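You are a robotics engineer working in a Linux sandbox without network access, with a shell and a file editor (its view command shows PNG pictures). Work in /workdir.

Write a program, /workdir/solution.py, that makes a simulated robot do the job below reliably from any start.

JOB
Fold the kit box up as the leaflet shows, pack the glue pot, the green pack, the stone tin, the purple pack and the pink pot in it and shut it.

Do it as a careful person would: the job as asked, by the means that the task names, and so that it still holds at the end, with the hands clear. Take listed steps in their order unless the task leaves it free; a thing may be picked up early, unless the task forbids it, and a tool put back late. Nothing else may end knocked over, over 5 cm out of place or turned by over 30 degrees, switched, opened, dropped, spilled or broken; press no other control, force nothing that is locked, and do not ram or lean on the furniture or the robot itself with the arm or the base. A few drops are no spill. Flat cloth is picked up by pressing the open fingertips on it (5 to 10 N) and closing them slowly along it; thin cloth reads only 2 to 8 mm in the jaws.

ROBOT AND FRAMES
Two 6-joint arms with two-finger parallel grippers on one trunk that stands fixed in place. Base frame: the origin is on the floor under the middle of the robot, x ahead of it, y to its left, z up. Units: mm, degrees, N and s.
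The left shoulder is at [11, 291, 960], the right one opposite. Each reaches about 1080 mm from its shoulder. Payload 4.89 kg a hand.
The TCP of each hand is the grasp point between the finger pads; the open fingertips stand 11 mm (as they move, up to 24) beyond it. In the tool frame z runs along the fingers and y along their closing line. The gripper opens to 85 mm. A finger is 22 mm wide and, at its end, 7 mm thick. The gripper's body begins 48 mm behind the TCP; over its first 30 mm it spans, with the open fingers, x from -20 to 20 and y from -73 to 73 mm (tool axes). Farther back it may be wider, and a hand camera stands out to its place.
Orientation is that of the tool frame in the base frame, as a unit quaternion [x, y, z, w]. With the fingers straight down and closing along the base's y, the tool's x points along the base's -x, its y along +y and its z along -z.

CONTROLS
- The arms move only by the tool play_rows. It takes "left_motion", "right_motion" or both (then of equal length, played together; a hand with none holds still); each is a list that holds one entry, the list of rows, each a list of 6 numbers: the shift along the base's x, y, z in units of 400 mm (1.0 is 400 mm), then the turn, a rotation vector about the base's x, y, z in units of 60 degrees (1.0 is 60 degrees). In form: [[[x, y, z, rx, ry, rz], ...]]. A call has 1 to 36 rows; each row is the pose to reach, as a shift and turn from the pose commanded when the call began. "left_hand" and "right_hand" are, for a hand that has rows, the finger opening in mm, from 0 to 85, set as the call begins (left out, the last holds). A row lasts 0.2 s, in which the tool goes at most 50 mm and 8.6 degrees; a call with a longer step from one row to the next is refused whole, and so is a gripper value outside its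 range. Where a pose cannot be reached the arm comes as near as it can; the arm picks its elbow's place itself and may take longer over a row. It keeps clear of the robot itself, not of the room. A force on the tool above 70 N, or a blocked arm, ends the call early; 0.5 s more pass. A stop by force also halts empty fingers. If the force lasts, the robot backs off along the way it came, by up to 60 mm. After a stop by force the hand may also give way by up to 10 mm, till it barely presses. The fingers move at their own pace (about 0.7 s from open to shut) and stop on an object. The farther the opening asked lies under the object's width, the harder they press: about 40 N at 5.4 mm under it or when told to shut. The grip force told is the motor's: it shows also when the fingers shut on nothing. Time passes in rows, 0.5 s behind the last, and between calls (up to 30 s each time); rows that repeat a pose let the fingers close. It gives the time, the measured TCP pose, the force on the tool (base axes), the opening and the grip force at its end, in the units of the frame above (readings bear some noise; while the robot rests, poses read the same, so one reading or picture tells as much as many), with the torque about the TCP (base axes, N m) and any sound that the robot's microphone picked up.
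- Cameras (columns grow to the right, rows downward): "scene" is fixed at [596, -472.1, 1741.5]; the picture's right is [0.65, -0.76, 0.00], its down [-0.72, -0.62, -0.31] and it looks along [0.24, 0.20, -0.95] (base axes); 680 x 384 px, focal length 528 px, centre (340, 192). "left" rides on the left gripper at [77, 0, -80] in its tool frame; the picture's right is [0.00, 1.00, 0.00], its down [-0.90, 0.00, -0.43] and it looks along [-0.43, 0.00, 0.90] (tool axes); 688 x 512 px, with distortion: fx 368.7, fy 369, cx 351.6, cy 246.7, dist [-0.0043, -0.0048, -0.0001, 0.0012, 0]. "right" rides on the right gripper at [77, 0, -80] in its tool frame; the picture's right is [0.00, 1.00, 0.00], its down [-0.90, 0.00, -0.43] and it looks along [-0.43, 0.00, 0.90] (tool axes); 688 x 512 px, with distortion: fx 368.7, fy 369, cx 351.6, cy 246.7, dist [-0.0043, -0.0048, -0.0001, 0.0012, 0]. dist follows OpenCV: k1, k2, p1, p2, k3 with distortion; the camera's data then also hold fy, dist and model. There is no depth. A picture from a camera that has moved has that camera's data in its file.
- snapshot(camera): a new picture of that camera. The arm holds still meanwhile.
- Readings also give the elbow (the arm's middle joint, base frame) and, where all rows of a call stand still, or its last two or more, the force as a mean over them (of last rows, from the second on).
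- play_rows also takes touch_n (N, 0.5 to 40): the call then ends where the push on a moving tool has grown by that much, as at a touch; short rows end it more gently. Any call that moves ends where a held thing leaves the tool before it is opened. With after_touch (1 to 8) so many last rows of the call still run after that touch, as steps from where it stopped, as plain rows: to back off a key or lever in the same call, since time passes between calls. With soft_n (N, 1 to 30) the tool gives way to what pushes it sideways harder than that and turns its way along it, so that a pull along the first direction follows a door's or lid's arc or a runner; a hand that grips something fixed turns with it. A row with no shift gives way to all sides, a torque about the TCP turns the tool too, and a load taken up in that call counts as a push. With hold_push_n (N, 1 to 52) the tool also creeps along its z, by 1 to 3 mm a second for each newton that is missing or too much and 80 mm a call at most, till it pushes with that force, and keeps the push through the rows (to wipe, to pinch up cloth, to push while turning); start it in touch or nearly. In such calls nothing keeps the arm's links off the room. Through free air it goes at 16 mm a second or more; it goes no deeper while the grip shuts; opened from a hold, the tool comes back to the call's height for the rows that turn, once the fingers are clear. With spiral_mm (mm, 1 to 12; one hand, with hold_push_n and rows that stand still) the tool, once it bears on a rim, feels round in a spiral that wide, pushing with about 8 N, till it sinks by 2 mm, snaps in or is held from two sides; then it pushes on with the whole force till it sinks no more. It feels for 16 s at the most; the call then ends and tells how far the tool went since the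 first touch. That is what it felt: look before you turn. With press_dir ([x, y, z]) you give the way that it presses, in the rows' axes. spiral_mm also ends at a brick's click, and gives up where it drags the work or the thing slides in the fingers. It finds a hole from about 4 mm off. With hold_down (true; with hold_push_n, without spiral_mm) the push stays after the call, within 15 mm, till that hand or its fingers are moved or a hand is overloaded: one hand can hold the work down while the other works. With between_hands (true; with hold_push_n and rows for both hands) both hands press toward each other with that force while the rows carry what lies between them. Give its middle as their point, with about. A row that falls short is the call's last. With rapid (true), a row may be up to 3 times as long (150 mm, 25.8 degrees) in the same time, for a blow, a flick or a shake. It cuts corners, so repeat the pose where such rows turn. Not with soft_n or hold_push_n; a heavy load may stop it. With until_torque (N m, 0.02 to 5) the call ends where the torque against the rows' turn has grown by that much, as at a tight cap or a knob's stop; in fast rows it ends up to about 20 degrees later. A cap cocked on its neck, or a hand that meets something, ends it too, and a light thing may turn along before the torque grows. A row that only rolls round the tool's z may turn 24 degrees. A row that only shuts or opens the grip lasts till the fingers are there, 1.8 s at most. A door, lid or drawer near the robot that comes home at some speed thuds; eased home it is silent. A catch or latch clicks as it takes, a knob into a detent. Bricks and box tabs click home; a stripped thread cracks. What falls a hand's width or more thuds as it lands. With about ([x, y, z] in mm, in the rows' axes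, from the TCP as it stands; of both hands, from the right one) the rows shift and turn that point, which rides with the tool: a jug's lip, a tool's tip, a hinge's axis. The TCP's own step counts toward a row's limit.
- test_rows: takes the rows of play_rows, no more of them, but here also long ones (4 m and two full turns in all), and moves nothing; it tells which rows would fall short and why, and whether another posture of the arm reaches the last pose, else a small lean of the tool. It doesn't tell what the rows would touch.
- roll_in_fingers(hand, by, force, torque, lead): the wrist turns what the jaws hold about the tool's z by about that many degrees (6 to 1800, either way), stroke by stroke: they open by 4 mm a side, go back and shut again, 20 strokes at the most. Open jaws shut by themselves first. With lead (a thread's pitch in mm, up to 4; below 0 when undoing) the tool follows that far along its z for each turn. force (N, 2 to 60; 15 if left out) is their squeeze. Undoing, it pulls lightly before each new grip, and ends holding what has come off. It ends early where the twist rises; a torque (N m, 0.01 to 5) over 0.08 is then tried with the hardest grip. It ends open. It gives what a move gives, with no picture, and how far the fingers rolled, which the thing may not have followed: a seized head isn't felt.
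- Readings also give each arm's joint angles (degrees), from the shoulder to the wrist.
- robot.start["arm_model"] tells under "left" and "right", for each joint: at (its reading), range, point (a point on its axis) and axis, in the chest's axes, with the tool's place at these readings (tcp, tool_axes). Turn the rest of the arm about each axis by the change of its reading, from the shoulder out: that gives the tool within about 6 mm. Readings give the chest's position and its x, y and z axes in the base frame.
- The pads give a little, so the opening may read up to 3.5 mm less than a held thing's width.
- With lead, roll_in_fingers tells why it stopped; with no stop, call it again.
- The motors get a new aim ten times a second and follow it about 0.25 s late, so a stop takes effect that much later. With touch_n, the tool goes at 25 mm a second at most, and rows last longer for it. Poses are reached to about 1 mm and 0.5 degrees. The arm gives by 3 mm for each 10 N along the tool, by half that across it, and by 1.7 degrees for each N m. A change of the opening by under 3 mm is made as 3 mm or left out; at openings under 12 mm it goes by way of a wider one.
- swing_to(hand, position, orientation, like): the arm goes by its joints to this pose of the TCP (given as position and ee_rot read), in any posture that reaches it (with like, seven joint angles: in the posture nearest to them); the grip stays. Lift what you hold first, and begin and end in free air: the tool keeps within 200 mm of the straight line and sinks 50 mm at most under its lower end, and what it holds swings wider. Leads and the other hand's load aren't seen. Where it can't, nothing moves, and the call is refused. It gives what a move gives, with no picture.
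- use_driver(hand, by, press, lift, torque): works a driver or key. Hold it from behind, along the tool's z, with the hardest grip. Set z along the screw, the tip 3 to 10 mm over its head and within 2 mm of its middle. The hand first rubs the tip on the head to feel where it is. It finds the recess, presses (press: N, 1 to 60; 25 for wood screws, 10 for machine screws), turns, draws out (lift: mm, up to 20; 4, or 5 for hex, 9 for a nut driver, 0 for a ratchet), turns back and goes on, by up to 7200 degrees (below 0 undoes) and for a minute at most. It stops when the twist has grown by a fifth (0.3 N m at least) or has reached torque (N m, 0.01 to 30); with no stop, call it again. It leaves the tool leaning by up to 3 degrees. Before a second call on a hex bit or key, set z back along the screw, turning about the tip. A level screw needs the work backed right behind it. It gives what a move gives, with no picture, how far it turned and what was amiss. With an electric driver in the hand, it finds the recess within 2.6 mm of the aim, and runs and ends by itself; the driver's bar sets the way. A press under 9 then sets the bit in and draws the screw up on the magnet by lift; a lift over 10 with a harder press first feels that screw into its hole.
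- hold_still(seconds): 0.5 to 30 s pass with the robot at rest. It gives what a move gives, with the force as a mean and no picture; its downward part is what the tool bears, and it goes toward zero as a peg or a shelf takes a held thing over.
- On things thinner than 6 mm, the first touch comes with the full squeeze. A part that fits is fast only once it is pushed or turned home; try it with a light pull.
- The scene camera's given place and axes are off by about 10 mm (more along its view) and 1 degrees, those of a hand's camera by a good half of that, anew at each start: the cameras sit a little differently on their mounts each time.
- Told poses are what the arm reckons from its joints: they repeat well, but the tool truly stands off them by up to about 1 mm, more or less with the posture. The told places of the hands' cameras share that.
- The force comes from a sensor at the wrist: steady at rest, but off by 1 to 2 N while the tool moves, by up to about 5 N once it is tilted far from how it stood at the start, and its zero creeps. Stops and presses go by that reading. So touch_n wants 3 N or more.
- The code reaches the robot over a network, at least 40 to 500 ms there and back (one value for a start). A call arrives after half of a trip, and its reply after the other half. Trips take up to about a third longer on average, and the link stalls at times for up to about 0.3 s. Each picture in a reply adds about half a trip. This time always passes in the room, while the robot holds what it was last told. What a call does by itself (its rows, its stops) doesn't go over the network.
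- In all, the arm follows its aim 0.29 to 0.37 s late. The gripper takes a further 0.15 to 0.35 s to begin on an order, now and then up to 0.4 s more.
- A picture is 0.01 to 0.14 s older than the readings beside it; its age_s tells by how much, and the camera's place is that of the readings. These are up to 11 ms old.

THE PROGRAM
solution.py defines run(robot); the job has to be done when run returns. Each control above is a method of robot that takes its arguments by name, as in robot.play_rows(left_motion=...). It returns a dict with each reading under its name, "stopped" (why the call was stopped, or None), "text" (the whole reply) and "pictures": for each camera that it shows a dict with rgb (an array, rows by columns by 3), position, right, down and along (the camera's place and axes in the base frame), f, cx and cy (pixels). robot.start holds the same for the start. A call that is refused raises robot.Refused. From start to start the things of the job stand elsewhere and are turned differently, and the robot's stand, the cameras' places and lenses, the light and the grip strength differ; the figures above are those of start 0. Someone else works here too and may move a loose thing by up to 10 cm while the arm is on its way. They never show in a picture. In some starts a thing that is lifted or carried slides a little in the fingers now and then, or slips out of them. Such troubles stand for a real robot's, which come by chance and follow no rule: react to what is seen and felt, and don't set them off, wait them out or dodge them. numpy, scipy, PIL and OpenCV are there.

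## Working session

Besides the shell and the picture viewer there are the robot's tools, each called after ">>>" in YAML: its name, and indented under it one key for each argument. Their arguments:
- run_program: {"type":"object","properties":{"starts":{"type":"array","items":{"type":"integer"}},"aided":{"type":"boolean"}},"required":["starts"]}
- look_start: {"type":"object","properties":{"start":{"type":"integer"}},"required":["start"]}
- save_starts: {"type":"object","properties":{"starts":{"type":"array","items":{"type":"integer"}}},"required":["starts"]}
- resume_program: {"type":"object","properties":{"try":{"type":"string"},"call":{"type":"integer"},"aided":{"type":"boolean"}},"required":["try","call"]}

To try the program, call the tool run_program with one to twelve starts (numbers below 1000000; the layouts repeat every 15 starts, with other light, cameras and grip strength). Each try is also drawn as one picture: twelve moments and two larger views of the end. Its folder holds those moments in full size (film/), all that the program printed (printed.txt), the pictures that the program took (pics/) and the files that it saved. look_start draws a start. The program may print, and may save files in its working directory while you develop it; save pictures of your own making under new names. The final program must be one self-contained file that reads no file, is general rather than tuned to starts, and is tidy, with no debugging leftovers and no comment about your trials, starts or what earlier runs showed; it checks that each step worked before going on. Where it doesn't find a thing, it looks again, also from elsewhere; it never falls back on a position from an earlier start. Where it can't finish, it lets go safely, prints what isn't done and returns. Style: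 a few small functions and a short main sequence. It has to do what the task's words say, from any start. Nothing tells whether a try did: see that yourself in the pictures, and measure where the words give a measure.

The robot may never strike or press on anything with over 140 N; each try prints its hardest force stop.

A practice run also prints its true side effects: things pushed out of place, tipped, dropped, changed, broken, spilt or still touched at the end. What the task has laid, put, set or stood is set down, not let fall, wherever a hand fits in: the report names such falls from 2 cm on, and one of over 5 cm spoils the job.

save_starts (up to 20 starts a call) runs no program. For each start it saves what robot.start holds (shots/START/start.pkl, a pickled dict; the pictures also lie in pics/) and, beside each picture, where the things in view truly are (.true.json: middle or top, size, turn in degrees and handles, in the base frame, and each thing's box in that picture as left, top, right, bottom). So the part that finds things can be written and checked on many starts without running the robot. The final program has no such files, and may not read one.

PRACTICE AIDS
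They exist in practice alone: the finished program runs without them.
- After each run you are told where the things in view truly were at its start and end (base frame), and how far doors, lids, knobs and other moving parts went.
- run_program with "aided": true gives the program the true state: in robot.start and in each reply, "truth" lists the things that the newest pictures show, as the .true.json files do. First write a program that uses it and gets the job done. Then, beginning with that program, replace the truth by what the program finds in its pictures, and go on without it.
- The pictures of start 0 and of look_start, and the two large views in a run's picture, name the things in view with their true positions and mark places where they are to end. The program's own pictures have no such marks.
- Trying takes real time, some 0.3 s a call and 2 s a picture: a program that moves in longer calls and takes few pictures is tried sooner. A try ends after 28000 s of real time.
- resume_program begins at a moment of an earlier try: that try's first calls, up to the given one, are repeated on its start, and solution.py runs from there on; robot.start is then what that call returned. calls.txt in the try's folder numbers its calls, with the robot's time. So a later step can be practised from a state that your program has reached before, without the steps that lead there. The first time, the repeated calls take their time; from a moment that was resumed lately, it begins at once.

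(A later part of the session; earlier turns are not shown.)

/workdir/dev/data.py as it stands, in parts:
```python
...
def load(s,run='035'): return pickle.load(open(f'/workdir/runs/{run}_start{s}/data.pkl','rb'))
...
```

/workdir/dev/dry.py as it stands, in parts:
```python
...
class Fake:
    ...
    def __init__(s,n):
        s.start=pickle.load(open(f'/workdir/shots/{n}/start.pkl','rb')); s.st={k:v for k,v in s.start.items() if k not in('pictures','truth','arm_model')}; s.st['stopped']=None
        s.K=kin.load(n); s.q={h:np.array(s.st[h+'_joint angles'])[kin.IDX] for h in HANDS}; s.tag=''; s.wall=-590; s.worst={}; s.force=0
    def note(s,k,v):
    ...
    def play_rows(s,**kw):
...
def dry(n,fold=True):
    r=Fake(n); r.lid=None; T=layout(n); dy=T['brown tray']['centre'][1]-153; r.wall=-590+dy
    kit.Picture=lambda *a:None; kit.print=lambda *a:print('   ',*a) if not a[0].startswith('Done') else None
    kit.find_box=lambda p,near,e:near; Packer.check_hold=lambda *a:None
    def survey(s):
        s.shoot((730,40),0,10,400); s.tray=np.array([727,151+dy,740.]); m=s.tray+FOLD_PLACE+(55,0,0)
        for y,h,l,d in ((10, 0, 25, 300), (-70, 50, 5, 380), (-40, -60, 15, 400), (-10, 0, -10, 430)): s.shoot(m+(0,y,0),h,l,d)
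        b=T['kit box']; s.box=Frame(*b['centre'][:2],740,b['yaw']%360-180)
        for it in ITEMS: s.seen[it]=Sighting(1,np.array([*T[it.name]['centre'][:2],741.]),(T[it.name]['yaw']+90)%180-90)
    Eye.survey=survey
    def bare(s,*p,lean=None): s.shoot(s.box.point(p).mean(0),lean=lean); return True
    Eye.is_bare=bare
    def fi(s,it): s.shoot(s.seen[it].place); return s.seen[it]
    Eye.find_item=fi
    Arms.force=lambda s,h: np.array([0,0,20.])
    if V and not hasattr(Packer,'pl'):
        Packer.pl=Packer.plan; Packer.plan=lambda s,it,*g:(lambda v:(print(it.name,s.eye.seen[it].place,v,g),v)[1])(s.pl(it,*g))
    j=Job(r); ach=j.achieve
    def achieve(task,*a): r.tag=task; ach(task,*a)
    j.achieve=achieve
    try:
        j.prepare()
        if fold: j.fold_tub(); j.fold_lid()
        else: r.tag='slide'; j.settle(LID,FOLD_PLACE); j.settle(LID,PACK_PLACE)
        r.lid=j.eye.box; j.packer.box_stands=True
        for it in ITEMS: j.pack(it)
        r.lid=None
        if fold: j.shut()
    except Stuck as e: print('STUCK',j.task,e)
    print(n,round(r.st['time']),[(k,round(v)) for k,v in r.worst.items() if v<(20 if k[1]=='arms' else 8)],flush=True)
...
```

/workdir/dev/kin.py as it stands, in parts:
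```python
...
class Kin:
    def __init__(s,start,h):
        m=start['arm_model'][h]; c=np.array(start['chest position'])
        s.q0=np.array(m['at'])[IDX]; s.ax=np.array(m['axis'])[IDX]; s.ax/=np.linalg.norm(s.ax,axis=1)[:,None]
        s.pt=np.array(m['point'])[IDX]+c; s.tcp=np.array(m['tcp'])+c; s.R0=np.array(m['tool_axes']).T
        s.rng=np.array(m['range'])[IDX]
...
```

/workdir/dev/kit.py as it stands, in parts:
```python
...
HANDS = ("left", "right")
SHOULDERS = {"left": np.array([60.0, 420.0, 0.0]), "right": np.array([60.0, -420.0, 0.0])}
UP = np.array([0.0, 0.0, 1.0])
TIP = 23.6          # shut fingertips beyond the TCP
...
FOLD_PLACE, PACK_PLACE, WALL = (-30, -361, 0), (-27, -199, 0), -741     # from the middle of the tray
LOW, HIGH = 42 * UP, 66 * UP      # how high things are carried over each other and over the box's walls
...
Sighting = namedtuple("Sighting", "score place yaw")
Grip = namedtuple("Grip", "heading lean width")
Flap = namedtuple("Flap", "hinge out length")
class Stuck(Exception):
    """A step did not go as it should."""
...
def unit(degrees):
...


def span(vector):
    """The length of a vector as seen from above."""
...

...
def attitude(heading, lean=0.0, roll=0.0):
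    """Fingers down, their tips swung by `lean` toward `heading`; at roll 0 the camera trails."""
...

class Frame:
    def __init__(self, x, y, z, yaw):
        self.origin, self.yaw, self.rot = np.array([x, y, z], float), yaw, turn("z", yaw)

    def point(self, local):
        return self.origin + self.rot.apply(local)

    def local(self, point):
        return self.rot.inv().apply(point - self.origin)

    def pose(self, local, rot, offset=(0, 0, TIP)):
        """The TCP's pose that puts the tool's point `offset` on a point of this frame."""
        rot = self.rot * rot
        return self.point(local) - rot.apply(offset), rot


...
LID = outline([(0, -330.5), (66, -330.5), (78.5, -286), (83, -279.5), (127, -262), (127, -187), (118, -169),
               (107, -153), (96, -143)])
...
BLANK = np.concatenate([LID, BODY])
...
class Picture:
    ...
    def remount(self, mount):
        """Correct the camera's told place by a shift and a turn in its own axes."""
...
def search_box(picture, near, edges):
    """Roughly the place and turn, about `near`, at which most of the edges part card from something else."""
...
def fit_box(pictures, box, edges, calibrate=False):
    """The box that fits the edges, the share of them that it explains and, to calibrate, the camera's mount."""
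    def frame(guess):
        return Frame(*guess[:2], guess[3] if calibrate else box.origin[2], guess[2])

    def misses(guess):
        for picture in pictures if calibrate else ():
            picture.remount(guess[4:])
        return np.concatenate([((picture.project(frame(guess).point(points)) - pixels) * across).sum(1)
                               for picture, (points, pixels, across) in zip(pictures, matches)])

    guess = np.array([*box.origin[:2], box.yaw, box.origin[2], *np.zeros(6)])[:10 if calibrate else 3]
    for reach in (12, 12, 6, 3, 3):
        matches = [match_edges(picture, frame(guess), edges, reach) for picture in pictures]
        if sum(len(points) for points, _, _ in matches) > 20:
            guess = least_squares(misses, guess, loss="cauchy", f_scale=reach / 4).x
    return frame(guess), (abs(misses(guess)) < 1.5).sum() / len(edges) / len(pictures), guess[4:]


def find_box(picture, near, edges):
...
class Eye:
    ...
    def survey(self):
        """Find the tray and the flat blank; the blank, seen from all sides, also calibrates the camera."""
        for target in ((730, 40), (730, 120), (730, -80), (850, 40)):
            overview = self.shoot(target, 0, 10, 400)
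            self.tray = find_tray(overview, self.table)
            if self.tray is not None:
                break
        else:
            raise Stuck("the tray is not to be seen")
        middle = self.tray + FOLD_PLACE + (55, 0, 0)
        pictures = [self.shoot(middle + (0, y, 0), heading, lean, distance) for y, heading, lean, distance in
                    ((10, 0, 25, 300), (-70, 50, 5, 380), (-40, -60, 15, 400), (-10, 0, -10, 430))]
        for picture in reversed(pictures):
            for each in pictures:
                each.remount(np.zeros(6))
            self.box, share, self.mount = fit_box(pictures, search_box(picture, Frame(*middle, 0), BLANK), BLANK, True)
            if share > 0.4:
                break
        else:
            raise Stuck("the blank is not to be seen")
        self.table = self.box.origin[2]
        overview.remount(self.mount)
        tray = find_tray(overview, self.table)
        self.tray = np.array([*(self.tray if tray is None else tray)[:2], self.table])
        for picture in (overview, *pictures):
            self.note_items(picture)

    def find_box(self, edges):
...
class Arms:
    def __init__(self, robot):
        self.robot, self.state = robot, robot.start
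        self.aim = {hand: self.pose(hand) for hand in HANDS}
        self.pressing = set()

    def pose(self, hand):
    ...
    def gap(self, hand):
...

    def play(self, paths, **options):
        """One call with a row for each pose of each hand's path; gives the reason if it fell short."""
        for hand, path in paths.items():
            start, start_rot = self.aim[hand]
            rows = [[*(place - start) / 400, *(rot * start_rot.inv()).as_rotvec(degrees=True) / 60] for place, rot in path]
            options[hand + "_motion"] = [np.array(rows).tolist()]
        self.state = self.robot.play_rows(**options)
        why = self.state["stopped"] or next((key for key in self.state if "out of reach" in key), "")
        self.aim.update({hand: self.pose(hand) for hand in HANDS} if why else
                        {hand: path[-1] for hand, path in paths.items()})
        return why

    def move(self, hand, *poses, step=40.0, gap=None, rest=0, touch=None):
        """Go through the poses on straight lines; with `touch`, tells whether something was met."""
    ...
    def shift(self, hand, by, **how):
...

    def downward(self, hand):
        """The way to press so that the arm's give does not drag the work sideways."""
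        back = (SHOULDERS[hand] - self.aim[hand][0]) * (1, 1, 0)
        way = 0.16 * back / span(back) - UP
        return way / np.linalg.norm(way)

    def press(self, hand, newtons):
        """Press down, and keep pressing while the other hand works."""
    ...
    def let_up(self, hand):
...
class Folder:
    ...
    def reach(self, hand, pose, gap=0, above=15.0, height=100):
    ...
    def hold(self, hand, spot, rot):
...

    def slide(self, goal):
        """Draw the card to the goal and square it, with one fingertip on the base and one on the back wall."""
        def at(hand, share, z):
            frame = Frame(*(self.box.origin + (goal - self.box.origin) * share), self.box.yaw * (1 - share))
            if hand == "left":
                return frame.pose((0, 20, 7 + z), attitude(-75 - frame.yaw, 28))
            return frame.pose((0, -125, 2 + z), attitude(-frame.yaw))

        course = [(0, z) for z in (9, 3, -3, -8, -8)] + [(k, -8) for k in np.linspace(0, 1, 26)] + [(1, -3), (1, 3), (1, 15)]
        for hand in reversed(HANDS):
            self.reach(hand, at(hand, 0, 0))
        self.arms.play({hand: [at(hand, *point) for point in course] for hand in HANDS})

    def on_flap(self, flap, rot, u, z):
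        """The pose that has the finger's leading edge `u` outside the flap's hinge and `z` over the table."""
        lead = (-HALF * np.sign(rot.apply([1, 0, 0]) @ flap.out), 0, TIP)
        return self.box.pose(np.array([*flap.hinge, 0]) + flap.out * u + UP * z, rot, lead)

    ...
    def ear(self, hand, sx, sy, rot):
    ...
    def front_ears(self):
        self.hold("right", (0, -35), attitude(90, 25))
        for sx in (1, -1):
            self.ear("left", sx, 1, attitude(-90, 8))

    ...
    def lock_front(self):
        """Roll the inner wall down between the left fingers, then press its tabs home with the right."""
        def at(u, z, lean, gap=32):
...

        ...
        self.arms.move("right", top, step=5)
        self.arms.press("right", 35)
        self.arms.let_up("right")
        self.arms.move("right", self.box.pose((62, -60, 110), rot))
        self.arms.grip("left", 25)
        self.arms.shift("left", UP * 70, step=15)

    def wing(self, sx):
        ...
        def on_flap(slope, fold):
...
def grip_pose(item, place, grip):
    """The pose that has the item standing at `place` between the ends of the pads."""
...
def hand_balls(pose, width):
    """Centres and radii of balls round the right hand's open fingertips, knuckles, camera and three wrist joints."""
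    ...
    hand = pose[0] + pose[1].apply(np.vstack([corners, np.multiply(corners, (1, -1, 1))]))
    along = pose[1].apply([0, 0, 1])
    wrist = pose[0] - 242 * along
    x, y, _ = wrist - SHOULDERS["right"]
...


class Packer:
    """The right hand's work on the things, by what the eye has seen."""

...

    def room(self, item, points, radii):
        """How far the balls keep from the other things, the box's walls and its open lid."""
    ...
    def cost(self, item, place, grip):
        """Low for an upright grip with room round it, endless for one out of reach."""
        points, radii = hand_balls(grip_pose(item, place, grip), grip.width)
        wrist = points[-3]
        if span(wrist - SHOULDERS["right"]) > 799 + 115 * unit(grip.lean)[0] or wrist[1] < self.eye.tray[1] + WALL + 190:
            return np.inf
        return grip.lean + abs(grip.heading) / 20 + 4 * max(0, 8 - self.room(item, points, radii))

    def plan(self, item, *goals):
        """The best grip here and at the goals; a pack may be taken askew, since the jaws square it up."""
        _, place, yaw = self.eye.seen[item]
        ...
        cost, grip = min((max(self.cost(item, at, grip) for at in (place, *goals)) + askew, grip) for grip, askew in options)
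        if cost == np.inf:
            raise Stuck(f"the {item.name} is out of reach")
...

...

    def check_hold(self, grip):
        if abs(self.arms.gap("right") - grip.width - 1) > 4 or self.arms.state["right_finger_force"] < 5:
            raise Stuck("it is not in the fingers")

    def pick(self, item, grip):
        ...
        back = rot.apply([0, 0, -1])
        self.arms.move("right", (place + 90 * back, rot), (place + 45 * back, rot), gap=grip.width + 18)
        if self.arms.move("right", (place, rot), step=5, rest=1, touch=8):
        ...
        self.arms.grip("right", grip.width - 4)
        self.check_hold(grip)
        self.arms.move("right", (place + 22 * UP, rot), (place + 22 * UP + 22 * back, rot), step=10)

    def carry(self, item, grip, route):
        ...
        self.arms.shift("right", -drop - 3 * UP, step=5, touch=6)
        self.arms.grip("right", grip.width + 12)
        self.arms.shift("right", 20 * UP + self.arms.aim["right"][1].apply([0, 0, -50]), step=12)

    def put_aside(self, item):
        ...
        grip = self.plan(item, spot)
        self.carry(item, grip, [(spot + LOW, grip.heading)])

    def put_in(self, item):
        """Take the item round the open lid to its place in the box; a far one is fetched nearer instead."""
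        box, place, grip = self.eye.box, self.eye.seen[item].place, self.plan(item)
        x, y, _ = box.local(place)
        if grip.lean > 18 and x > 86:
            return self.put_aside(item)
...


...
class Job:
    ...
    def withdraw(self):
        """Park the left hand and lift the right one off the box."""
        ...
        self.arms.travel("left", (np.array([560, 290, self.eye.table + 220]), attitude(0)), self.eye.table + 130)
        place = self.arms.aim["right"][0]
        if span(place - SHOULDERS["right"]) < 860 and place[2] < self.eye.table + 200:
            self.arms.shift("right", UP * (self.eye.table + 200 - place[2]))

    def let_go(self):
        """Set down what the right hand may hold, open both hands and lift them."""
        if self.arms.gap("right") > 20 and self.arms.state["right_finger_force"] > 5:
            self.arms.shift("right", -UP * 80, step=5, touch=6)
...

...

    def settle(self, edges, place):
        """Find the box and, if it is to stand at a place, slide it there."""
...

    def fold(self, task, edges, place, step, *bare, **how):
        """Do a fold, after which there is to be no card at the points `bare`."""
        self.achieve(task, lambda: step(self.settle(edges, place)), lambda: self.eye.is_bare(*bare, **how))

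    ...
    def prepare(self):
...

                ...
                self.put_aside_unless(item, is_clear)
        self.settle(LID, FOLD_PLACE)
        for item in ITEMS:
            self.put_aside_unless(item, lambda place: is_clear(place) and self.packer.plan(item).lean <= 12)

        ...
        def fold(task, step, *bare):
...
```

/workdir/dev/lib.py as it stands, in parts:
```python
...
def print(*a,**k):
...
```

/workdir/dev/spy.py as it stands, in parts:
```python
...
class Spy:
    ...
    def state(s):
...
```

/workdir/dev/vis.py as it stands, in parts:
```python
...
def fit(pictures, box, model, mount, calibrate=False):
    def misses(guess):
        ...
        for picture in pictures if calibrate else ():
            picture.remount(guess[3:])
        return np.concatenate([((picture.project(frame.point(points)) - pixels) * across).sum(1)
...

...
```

```bash
cd /workdir/dev; cp kit.py kit_v1.py; python3 - <<'E'
import pickle,numpy as np
for n in range(15):
    s=pickle.load(open(f'/workdir/shots/{n}/start.pkl','rb')); print(s['chest position'],s['arm_model']['left']['point'][0],end=' ')
s=open('kit.py').read()
def rep(a,b,n=1):
    global s
    assert s.count(a)==n,(s.count(a),a)
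    s=s.replace(a,b)
rep('''SHOULDERS = {"left": np.array([60.0, 420.0, 0.0]), "right": np.array([60.0, -420.0, 0.0])}''',
'''SHOULDERS = {"left": np.array([60.0, 420.0, 960.0]), "right": np.array([60.0, -420.0, 960.0])}''')
rep('''Grip = namedtuple("Grip", "heading lean width")''','''Grip = namedtuple("Grip", "heading lean width askew")''')
rep('''class Frame:
''','''def wrist_joints(hand, pose):
    """The three joints of the wrist, from the hand backward."""
    along, side = pose[1].apply([0, 0, 1]), np.sign(SHOULDERS[hand][1])
    first = pose[0] - 242 * along
    x, y, _ = first - SHOULDERS[hand]
    outward = unit(np.degrees(np.arctan2(y, x) + side * np.arcsin(127 / np.hypot(x, y))) + side * 90)
    back = side * np.cross(outward, along)
    second = first + 100 * back / np.linalg.norm(back)
    return np.array([first, second, second + 127 * outward])


def overreach(hand, pose):
    return np.linalg.norm(wrist_joints(hand, pose)[2] - SHOULDERS[hand]) - 810


def within_reach(hand, pose):
    """The pose, drawn toward the shoulder as far as need be."""
    back = (SHOULDERS[hand] - pose[0]) * (1, 1, 0)
    return pose[0] + back / span(back) * 1.1 * max(0, overreach(hand, pose)), pose[1]


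class Frame:
''')
# calibration with a felt table height
rep('''        return Frame(*guess[:2], guess[3] if calibrate else box.origin[2], guess[2])''','''        return Frame(*guess[:2], box.origin[2], guess[2])''')
rep('''picture.remount(guess[4:])''','''picture.remount(guess[3:])''')
rep('''    guess = np.array([*box.origin[:2], box.yaw, box.origin[2], *np.zeros(6)])[:10 if calibrate else 3]
''','''    guess = np.array([*box.origin[:2], box.yaw, *np.zeros(6 if calibrate else 0)])
    for picture in pictures if calibrate else ():
        picture.remount(guess[3:])
''')
rep('''len(pictures), guess[4:]''','''len(pictures), guess[3:]''')
rep('''        for picture in reversed(pictures):
            for each in pictures:
                each.remount(np.zeros(6))
            self.box, share, self.mount = fit_box(pictures, search_box(picture, Frame(*middle, 0), BLANK), BLANK, True)
            if share > 0.4:
                break
        else:
            raise Stuck("the blank is not to be seen")
        self.table = self.box.origin[2]
''','''        for guess in [search_box(picture, Frame(*middle, 0), BLANK) for picture in reversed(pictures)]:
            box, share, _ = fit_box(pictures, guess, BLANK, True)
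            if share > 0.4:
                break
        else:
            raise Stuck("the blank is not to be seen")
        self.table = self.arms.feel_height("right", box.origin) - 2
        self.box, _, self.mount = fit_box(pictures, Frame(*box.origin[:2], self.table, box.yaw), BLANK, True)
''')
rep('''        self.pressing = set()
''','''        self.asked = {hand: self.gap(hand) for hand in HANDS}
        self.pressing, self.clicks = set(), 0
''')
rep('''    def play(self, paths, **options):''','''    def holds(self, hand):
        return self.gap(hand) > self.asked[hand] + 1.5

    def play(self, paths, **options):''')
rep('''        for hand, path in paths.items():
            start, start_rot = self.aim[hand]
''','''        paths = {hand: [within_reach(hand, pose) for pose in path] for hand, path in paths.items()}
        for hand, path in paths.items():
            self.asked[hand] = options.get(hand + "_hand", self.asked[hand])
            start, start_rot = self.aim[hand]
''')
rep('''        self.state = self.robot.play_rows(**options)
''','''        self.state = self.robot.play_rows(**options)
        self.clicks += self.state.get("heard", "").count("click")
''')
rep('''    def downward(self, hand):''','''    def feel_height(self, hand, place):
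        """The height at which the shut fingertips meet something, about `place`."""
        self.move(hand, (place + UP * (TIP + 60), attitude(0)), (place + UP * (TIP + 25), attitude(0)), gap=0)
        if not self.shift(hand, -50 * UP, step=4, touch=5):
            raise Stuck("the table is not to be felt")
        height = self.pose(hand)[0][2] - TIP
        self.shift(hand, 60 * UP)
        return height

    def downward(self, hand):''')
i=s.index('    def slide(self, goal):'); j=s.index('    def on_flap(self, flap, rot, u, z):')
s=s[:i]+'''    def slide(self, goal, front):
        """Draw the card to the goal and square it, with one fingertip on the lid and one at `front`."""
        def at(hand, share, depth):
            frame = Frame(*(self.box.origin + way * share), self.box.yaw * (1 - share))
            if hand == "left":
                return frame.pose((0, front + depth / 8, 7 - depth), attitude(-75, 28))
            return frame.pose((0, -190 - depth / 8, 5.5 - depth), attitude(-70, 18))

        way = goal - self.box.origin
        course = [(0, depth) for depth in (-9, -3, 3, 8, 8)] + [(k, 8) for k in np.linspace(0, 1.05, 26)]
        course += [(1.05, depth) for depth in (3, -3, -15)]
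        for hand in reversed(HANDS):
            self.reach(hand, at(hand, 0, 0))
        self.arms.play({hand: [at(hand, *point) for point in course] for hand in HANDS})

'''+s[j:]
rep('''self.ear("left", sx, 1, attitude(-90, 8))''','''self.ear("left", sx, 1, attitude(-45, 22, -45) if sx > 0 else attitude(-90, 8))''')
rep('''        self.arms.press("right", 35)
        self.arms.let_up("right")
        self.arms.move("right", self.box.pose((62, -60, 110), rot))
        self.arms.grip("left", 25)
        self.arms.shift("left", UP * 70, step=15)
''','''        for newtons in (25, 32, 39, 46, 52, 52, 52):
            if self.arms.clicks < clicks + 2:
                self.arms.press("right", newtons)
        self.arms.grip("left", 25)
        self.arms.shift("left", UP * 70, step=15)
        self.arms.let_up("right")
        self.arms.move("right", self.box.pose((62, -60, 110), rot))
''')
rep('''        self.hold("right", (0, -35), attitude(90, 25))
        self.reach("left", at(65, 38, 50), gap=32''','''        clicks = self.arms.clicks
        self.hold("right", (0, -35), attitude(90, 25))
        self.reach("left", at(65, 38, 50), gap=32''')
i=s.index('    along = pose[1].apply([0, 0, 1])\n    wrist'); j=s.index('class Packer:')
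s=s[:i]+'''    return np.vstack([hand, wrist_joints("right", pose)]), np.array([0] * len(hand) + [45, 45, 63])


'''+s[j:]
rep('''        points, radii = hand_balls(grip_pose(item, place, grip), grip.width)
        wrist = points[-3]
        if span(wrist - SHOULDERS["right"]) > 799 + 115 * unit(grip.lean)[0] or wrist[1] < self.eye.tray[1] + WALL + 190:
            return np.inf
        return grip.lean + abs(grip.heading) / 20 + 4 * max(0, 8 - self.room(item, points, radii))
''','''        pose = grip_pose(item, place, grip)
        points, radii = hand_balls(pose, grip.width)
        if overreach("right", pose) > -6 or points[-3, 1] < self.eye.tray[1] + WALL + 190:
            return np.inf
        crowding = max(0, 8 - self.room(item, points, radii))
        return grip.lean + abs(grip.heading) / 20 + 2 * abs(grip.askew) + 4 * crowding
''')
i=s.index('        """The best grip here and at the goals;'); j=s.index('        if cost == np.inf:')
s=s[:i]+'''        """The best grip here and at the goals; a pack may have to be taken askew."""
        _, place, yaw = self.eye.seen[item]
        if item.round:
            ways = [(heading, item.width, 0) for heading in range(-140, 141, 10)]
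        else:
            ways = [(yaw + 90 * quarter + askew, (item.width, item.length)[quarter % 2], askew)
                    for quarter in range(-2, 3) for askew in range(-30, 31, 10)]
        grips = [Grip(heading, lean, width, askew) for heading, width, askew in ways if abs(heading) <= 140
                 for lean in range(0, 46, 3)]
        cost, grip = min((max(self.cost(item, at, grip) for at in (place, *goals)), grip) for grip in grips)
'''+s[j:]
rep('''    def check_hold(self, grip):
        if abs(self.arms.gap("right") - grip.width - 1) > 4 or self.arms.state["right_finger_force"] < 5:
''','''    def check_hold(self):
        if not self.arms.holds("right"):
''')
rep('self.check_hold(grip)','self.check_hold()',2)
rep('''gap=grip.width + 18)''','''gap=grip.width + 18 + abs(grip.askew) / 3)''')
rep('''        self.arms.grip("right", grip.width + 12)''','''        self.arms.grip("right", self.arms.gap("right") + 12)''')
rep('''[(spot + LOW, grip.heading)])''','''[(spot + LOW, grip.heading + grip.askew)])''')
rep('''a far one is fetched nearer instead."""''','''an awkward one is put aside instead."""''')
rep('''        if grip.lean > 18 and x > 86:''','''        if (grip.lean > 18 or grip.askew) and x > 86:''')
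rep('''        if self.arms.gap("right") > 20 and self.arms.state["right_finger_force"] > 5:''','''        if self.arms.gap("right") > 20 and self.arms.holds("right"):''')
rep('''        place = self.arms.aim["right"][0]
        if span(place - SHOULDERS["right"]) < 860 and place[2] < self.eye.table + 200:
            self.arms.shift("right", UP * (self.eye.table + 200 - place[2]))
''','''        self.arms.shift("right", UP * max(0, self.eye.table + 200 - self.arms.aim["right"][0][2]))
''')
i=s.index('    def settle(self, edges, place):'); j=s.index('    def fold(self, task, edges')
s=s[:i]+'''    def settle(self, edges, place, slack=7, front=20):
        """Find the box and, if it is to stand at a place and is off by more than `slack`, slide it there."""
        hands = self.find_box(edges)
        for _ in range(0 if place is None else 3):
            goal = self.eye.tray + place
            if span(goal - hands.box.origin) < slack and abs(hands.box.yaw) < slack / 2.5:
                break
            hands.slide(goal, front)
            self.eye.box = Frame(*goal, 0)
            self.withdraw()
            hands = self.find_box(edges)
        return hands

'''+s[j:]
rep('''step(self.settle(edges, place))''','''step(self.settle(edges, place, slack=18))''')
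rep('''        self.settle(LID, FOLD_PLACE)
''','''        self.settle(LID, FOLD_PLACE, front=165)
''')
open('kit.py','w').write(s)
d=open('dry.py').read()
d=d.replace("    kit.find_box=lambda p,near,e:near;","""    rng=np.random.default_rng(int(os.environ.get('SEED',0))); off=np.array([*eval(os.environ.get('OFF','(0,0,0)'))],float)
    def fb(p,near,e):
        if near.yaw==0 and off.any(): return Frame(*(near.origin+(*off[:2],0)),off[2])
        return near
    if not hasattr(kit,'wr'): kit.wr=kit.within_reach
    def wr(h,p):
        o=kit.overreach(h,p)
        if o>0: r.note('clamp'+h+('LOW' if p[0][2]<800 else ''),-o)
        return kit.wr(h,p)
    kit.within_reach=wr
    kit.find_box=fb;""")
open('dry.py','w').write(d)
E
python3 - <<'E'
import sys; sys.path.insert(0,'/workdir/dev')
import kit,kin,numpy as np
K=kin.load(7); rng=np.random.default_rng(0); e=[]
for h in K:
    for i in range(200):
        q=K[h].q0+rng.uniform(-25,25,6); P,R,ax,pt=K[h].fk(q)
        w=kit.wrist_joints(h,(P,kit.Rot.from_matrix(R))); e.append(np.linalg.norm(w[2]-pt[3]))
print(np.percentile(e,[50,90,100]))
for h in K:
  for lean in (0,20,40):
    for r in range(880,1100,2):
        p=kit.SHOULDERS[h]*(1,1,0)+(r,0,770); R=kit.attitude(0,lean); q,er=K[h].ik(p,R.as_matrix(),None,150)
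        if er>1: print(h,lean,r,kit.overreach(h,(p,R))); break
E
(python3 dry.py 7f 2f & OFF='(8,-8,5)' python3 dry.py 2f; OFF='(8,-8,-5)' python3 dry.py 2f; wait) 2>&1 | cut -c1-900
```

```text
[-0.0, 0.1, 960.0] [60.0, 420.0, 0.0] [0.1, -0.2, 959.9] [60.0, 420.0, 0.0] [0.0, 0.0, 959.9] [60.0, 420.0, 0.0] [0.2, -0.1, 960.0] [60.0, 420.0, 0.0] [-0.1, -0.2, 959.9] [60.0, 420.0, 0.0] [0.1, -0.1, 960.0] [60.0, 420.0, 0.0] [-0.1, -0.1, 960.0] [60.0, 420.0, 0.0] [-0.1, 0.1, 960.0] [60.0, 420.0, 0.0] [-0.1, -0.2, 960.0] [60.0, 420.0, 0.0] [-0.2, -0.1, 959.9] [60.0, 420.0, 0.0] [-0.2, 0.1, 960.0] [60.0, 420.0, 0.0] [-0.1, 0.0, 960.0] [60.0, 420.0, 0.0] [0.0, 0.0, 959.9] [60.0, 420.0, 0.0] [-0.2, 0.0, 959.8] [60.0, 420.0, 0.0] [-0.0, 0.2, 960.1] [60.0, 420.0, 0.0] [2.5571357  4.77213285 9.4510872 ]
left 0 926 8.90235151977788
left 20 1004 8.368646600193188
left 40 1058 9.414363683832903
right 0 926 8.90235151977788
right 20 1004 8.368646600193188
right 40 1058 9.414363683832903
2 1126 [(('lock the front wall', 'arms'), 8), (('fold the far wing', 'arms'), 14)]
7 1002 [(('lock the front wall', 'arms'), 13), (('fold the far wing', 'arms'), 14)]
2 1126 [(('lock the front wall', 'arms'), 13), (('fold the far wing', 'arms'), 14)]
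2 1023 [(('lock the front wall', 'arms'), 10), (('fold the far wing', 'arms'), 14)]
```

```bash
cd /workdir/dev; V=1 python3 dry.py 2f 2>&1 | grep "arms" | cut -c1-260 | head -30
```

```text
   lock the front wall arms 10 [ 662. -183.  846.] [ 741. -193.  624.] [[-0.5, 0.0, -0.87], [-0.0, -1.0, -0.0]] ['<lambda>', 'lock_front', 'shift', 'move']
   lock the front wall arms 14 [ 662. -183.  846.] [ 742. -193.  632.] [[-0.5, 0.0, -0.87], [-0.0, -1.0, -0.0]] ['lock_front', 'let_up', 'shift', 'move']
   lock the front wall arms 10 [ 662. -183.  846.] [ 747. -191.  661.] [[-0.5, 0.0, -0.87], [-0.0, -1.0, -0.0]] ['lock_front', 'let_up', 'shift', 'move']
   lock the front wall arms 11 [ 662. -183.  846.] [ 748. -191.  669.] [[-0.5, 0.0, -0.87], [-0.0, -1.0, -0.0]] ['lock_front', 'let_up', 'shift', 'move']
   fold the far wing arms 16 [ 677. -256.  738.] [ 812. -298.  776.] [[0.0, -0.0, -1.0], [-1.0, 0.0, -0.0]] ['<lambda>', 'wing', 'pry', 'move']
   fold the far wing arms 14 [ 677. -256.  738.] [ 809. -298.  778.] [[0.0, -0.0, -1.0], [-1.0, 0.0, -0.0]] ['<lambda>', 'wing', 'pry', 'move']
   fold the far wing arms 14 [ 677. -256.  738.] [ 809. -298.  778.] [[0.0, -0.0, -1.0], [-1.0, 0.0, -0.0]] ['<lambda>', 'wing', 'pry', 'move']
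   fold the far wing arms 14 [ 677. -256.  738.] [ 809. -298.  778.] [[0.0, -0.0, -1.0], [-1.0, 0.0, -0.0]] ['<lambda>', 'wing', 'pry', 'move']
   fold the far wing arms 20 [ 677. -256.  738.] [ 815. -298.  784.] [[0.0, -0.0, -1.0], [-1.0, 0.0, -0.0]] ['<lambda>', 'wing', 'pry', 'move']
2 1023 [(('lock the front wall', 'arms'), 10), (('fold the far wing', 'arms'), 14)]
```

```bash
cd /workdir; cat solution.py
```

```text
import sys; sys.path.insert(0,'/workdir/dev')
from devrun import run
```

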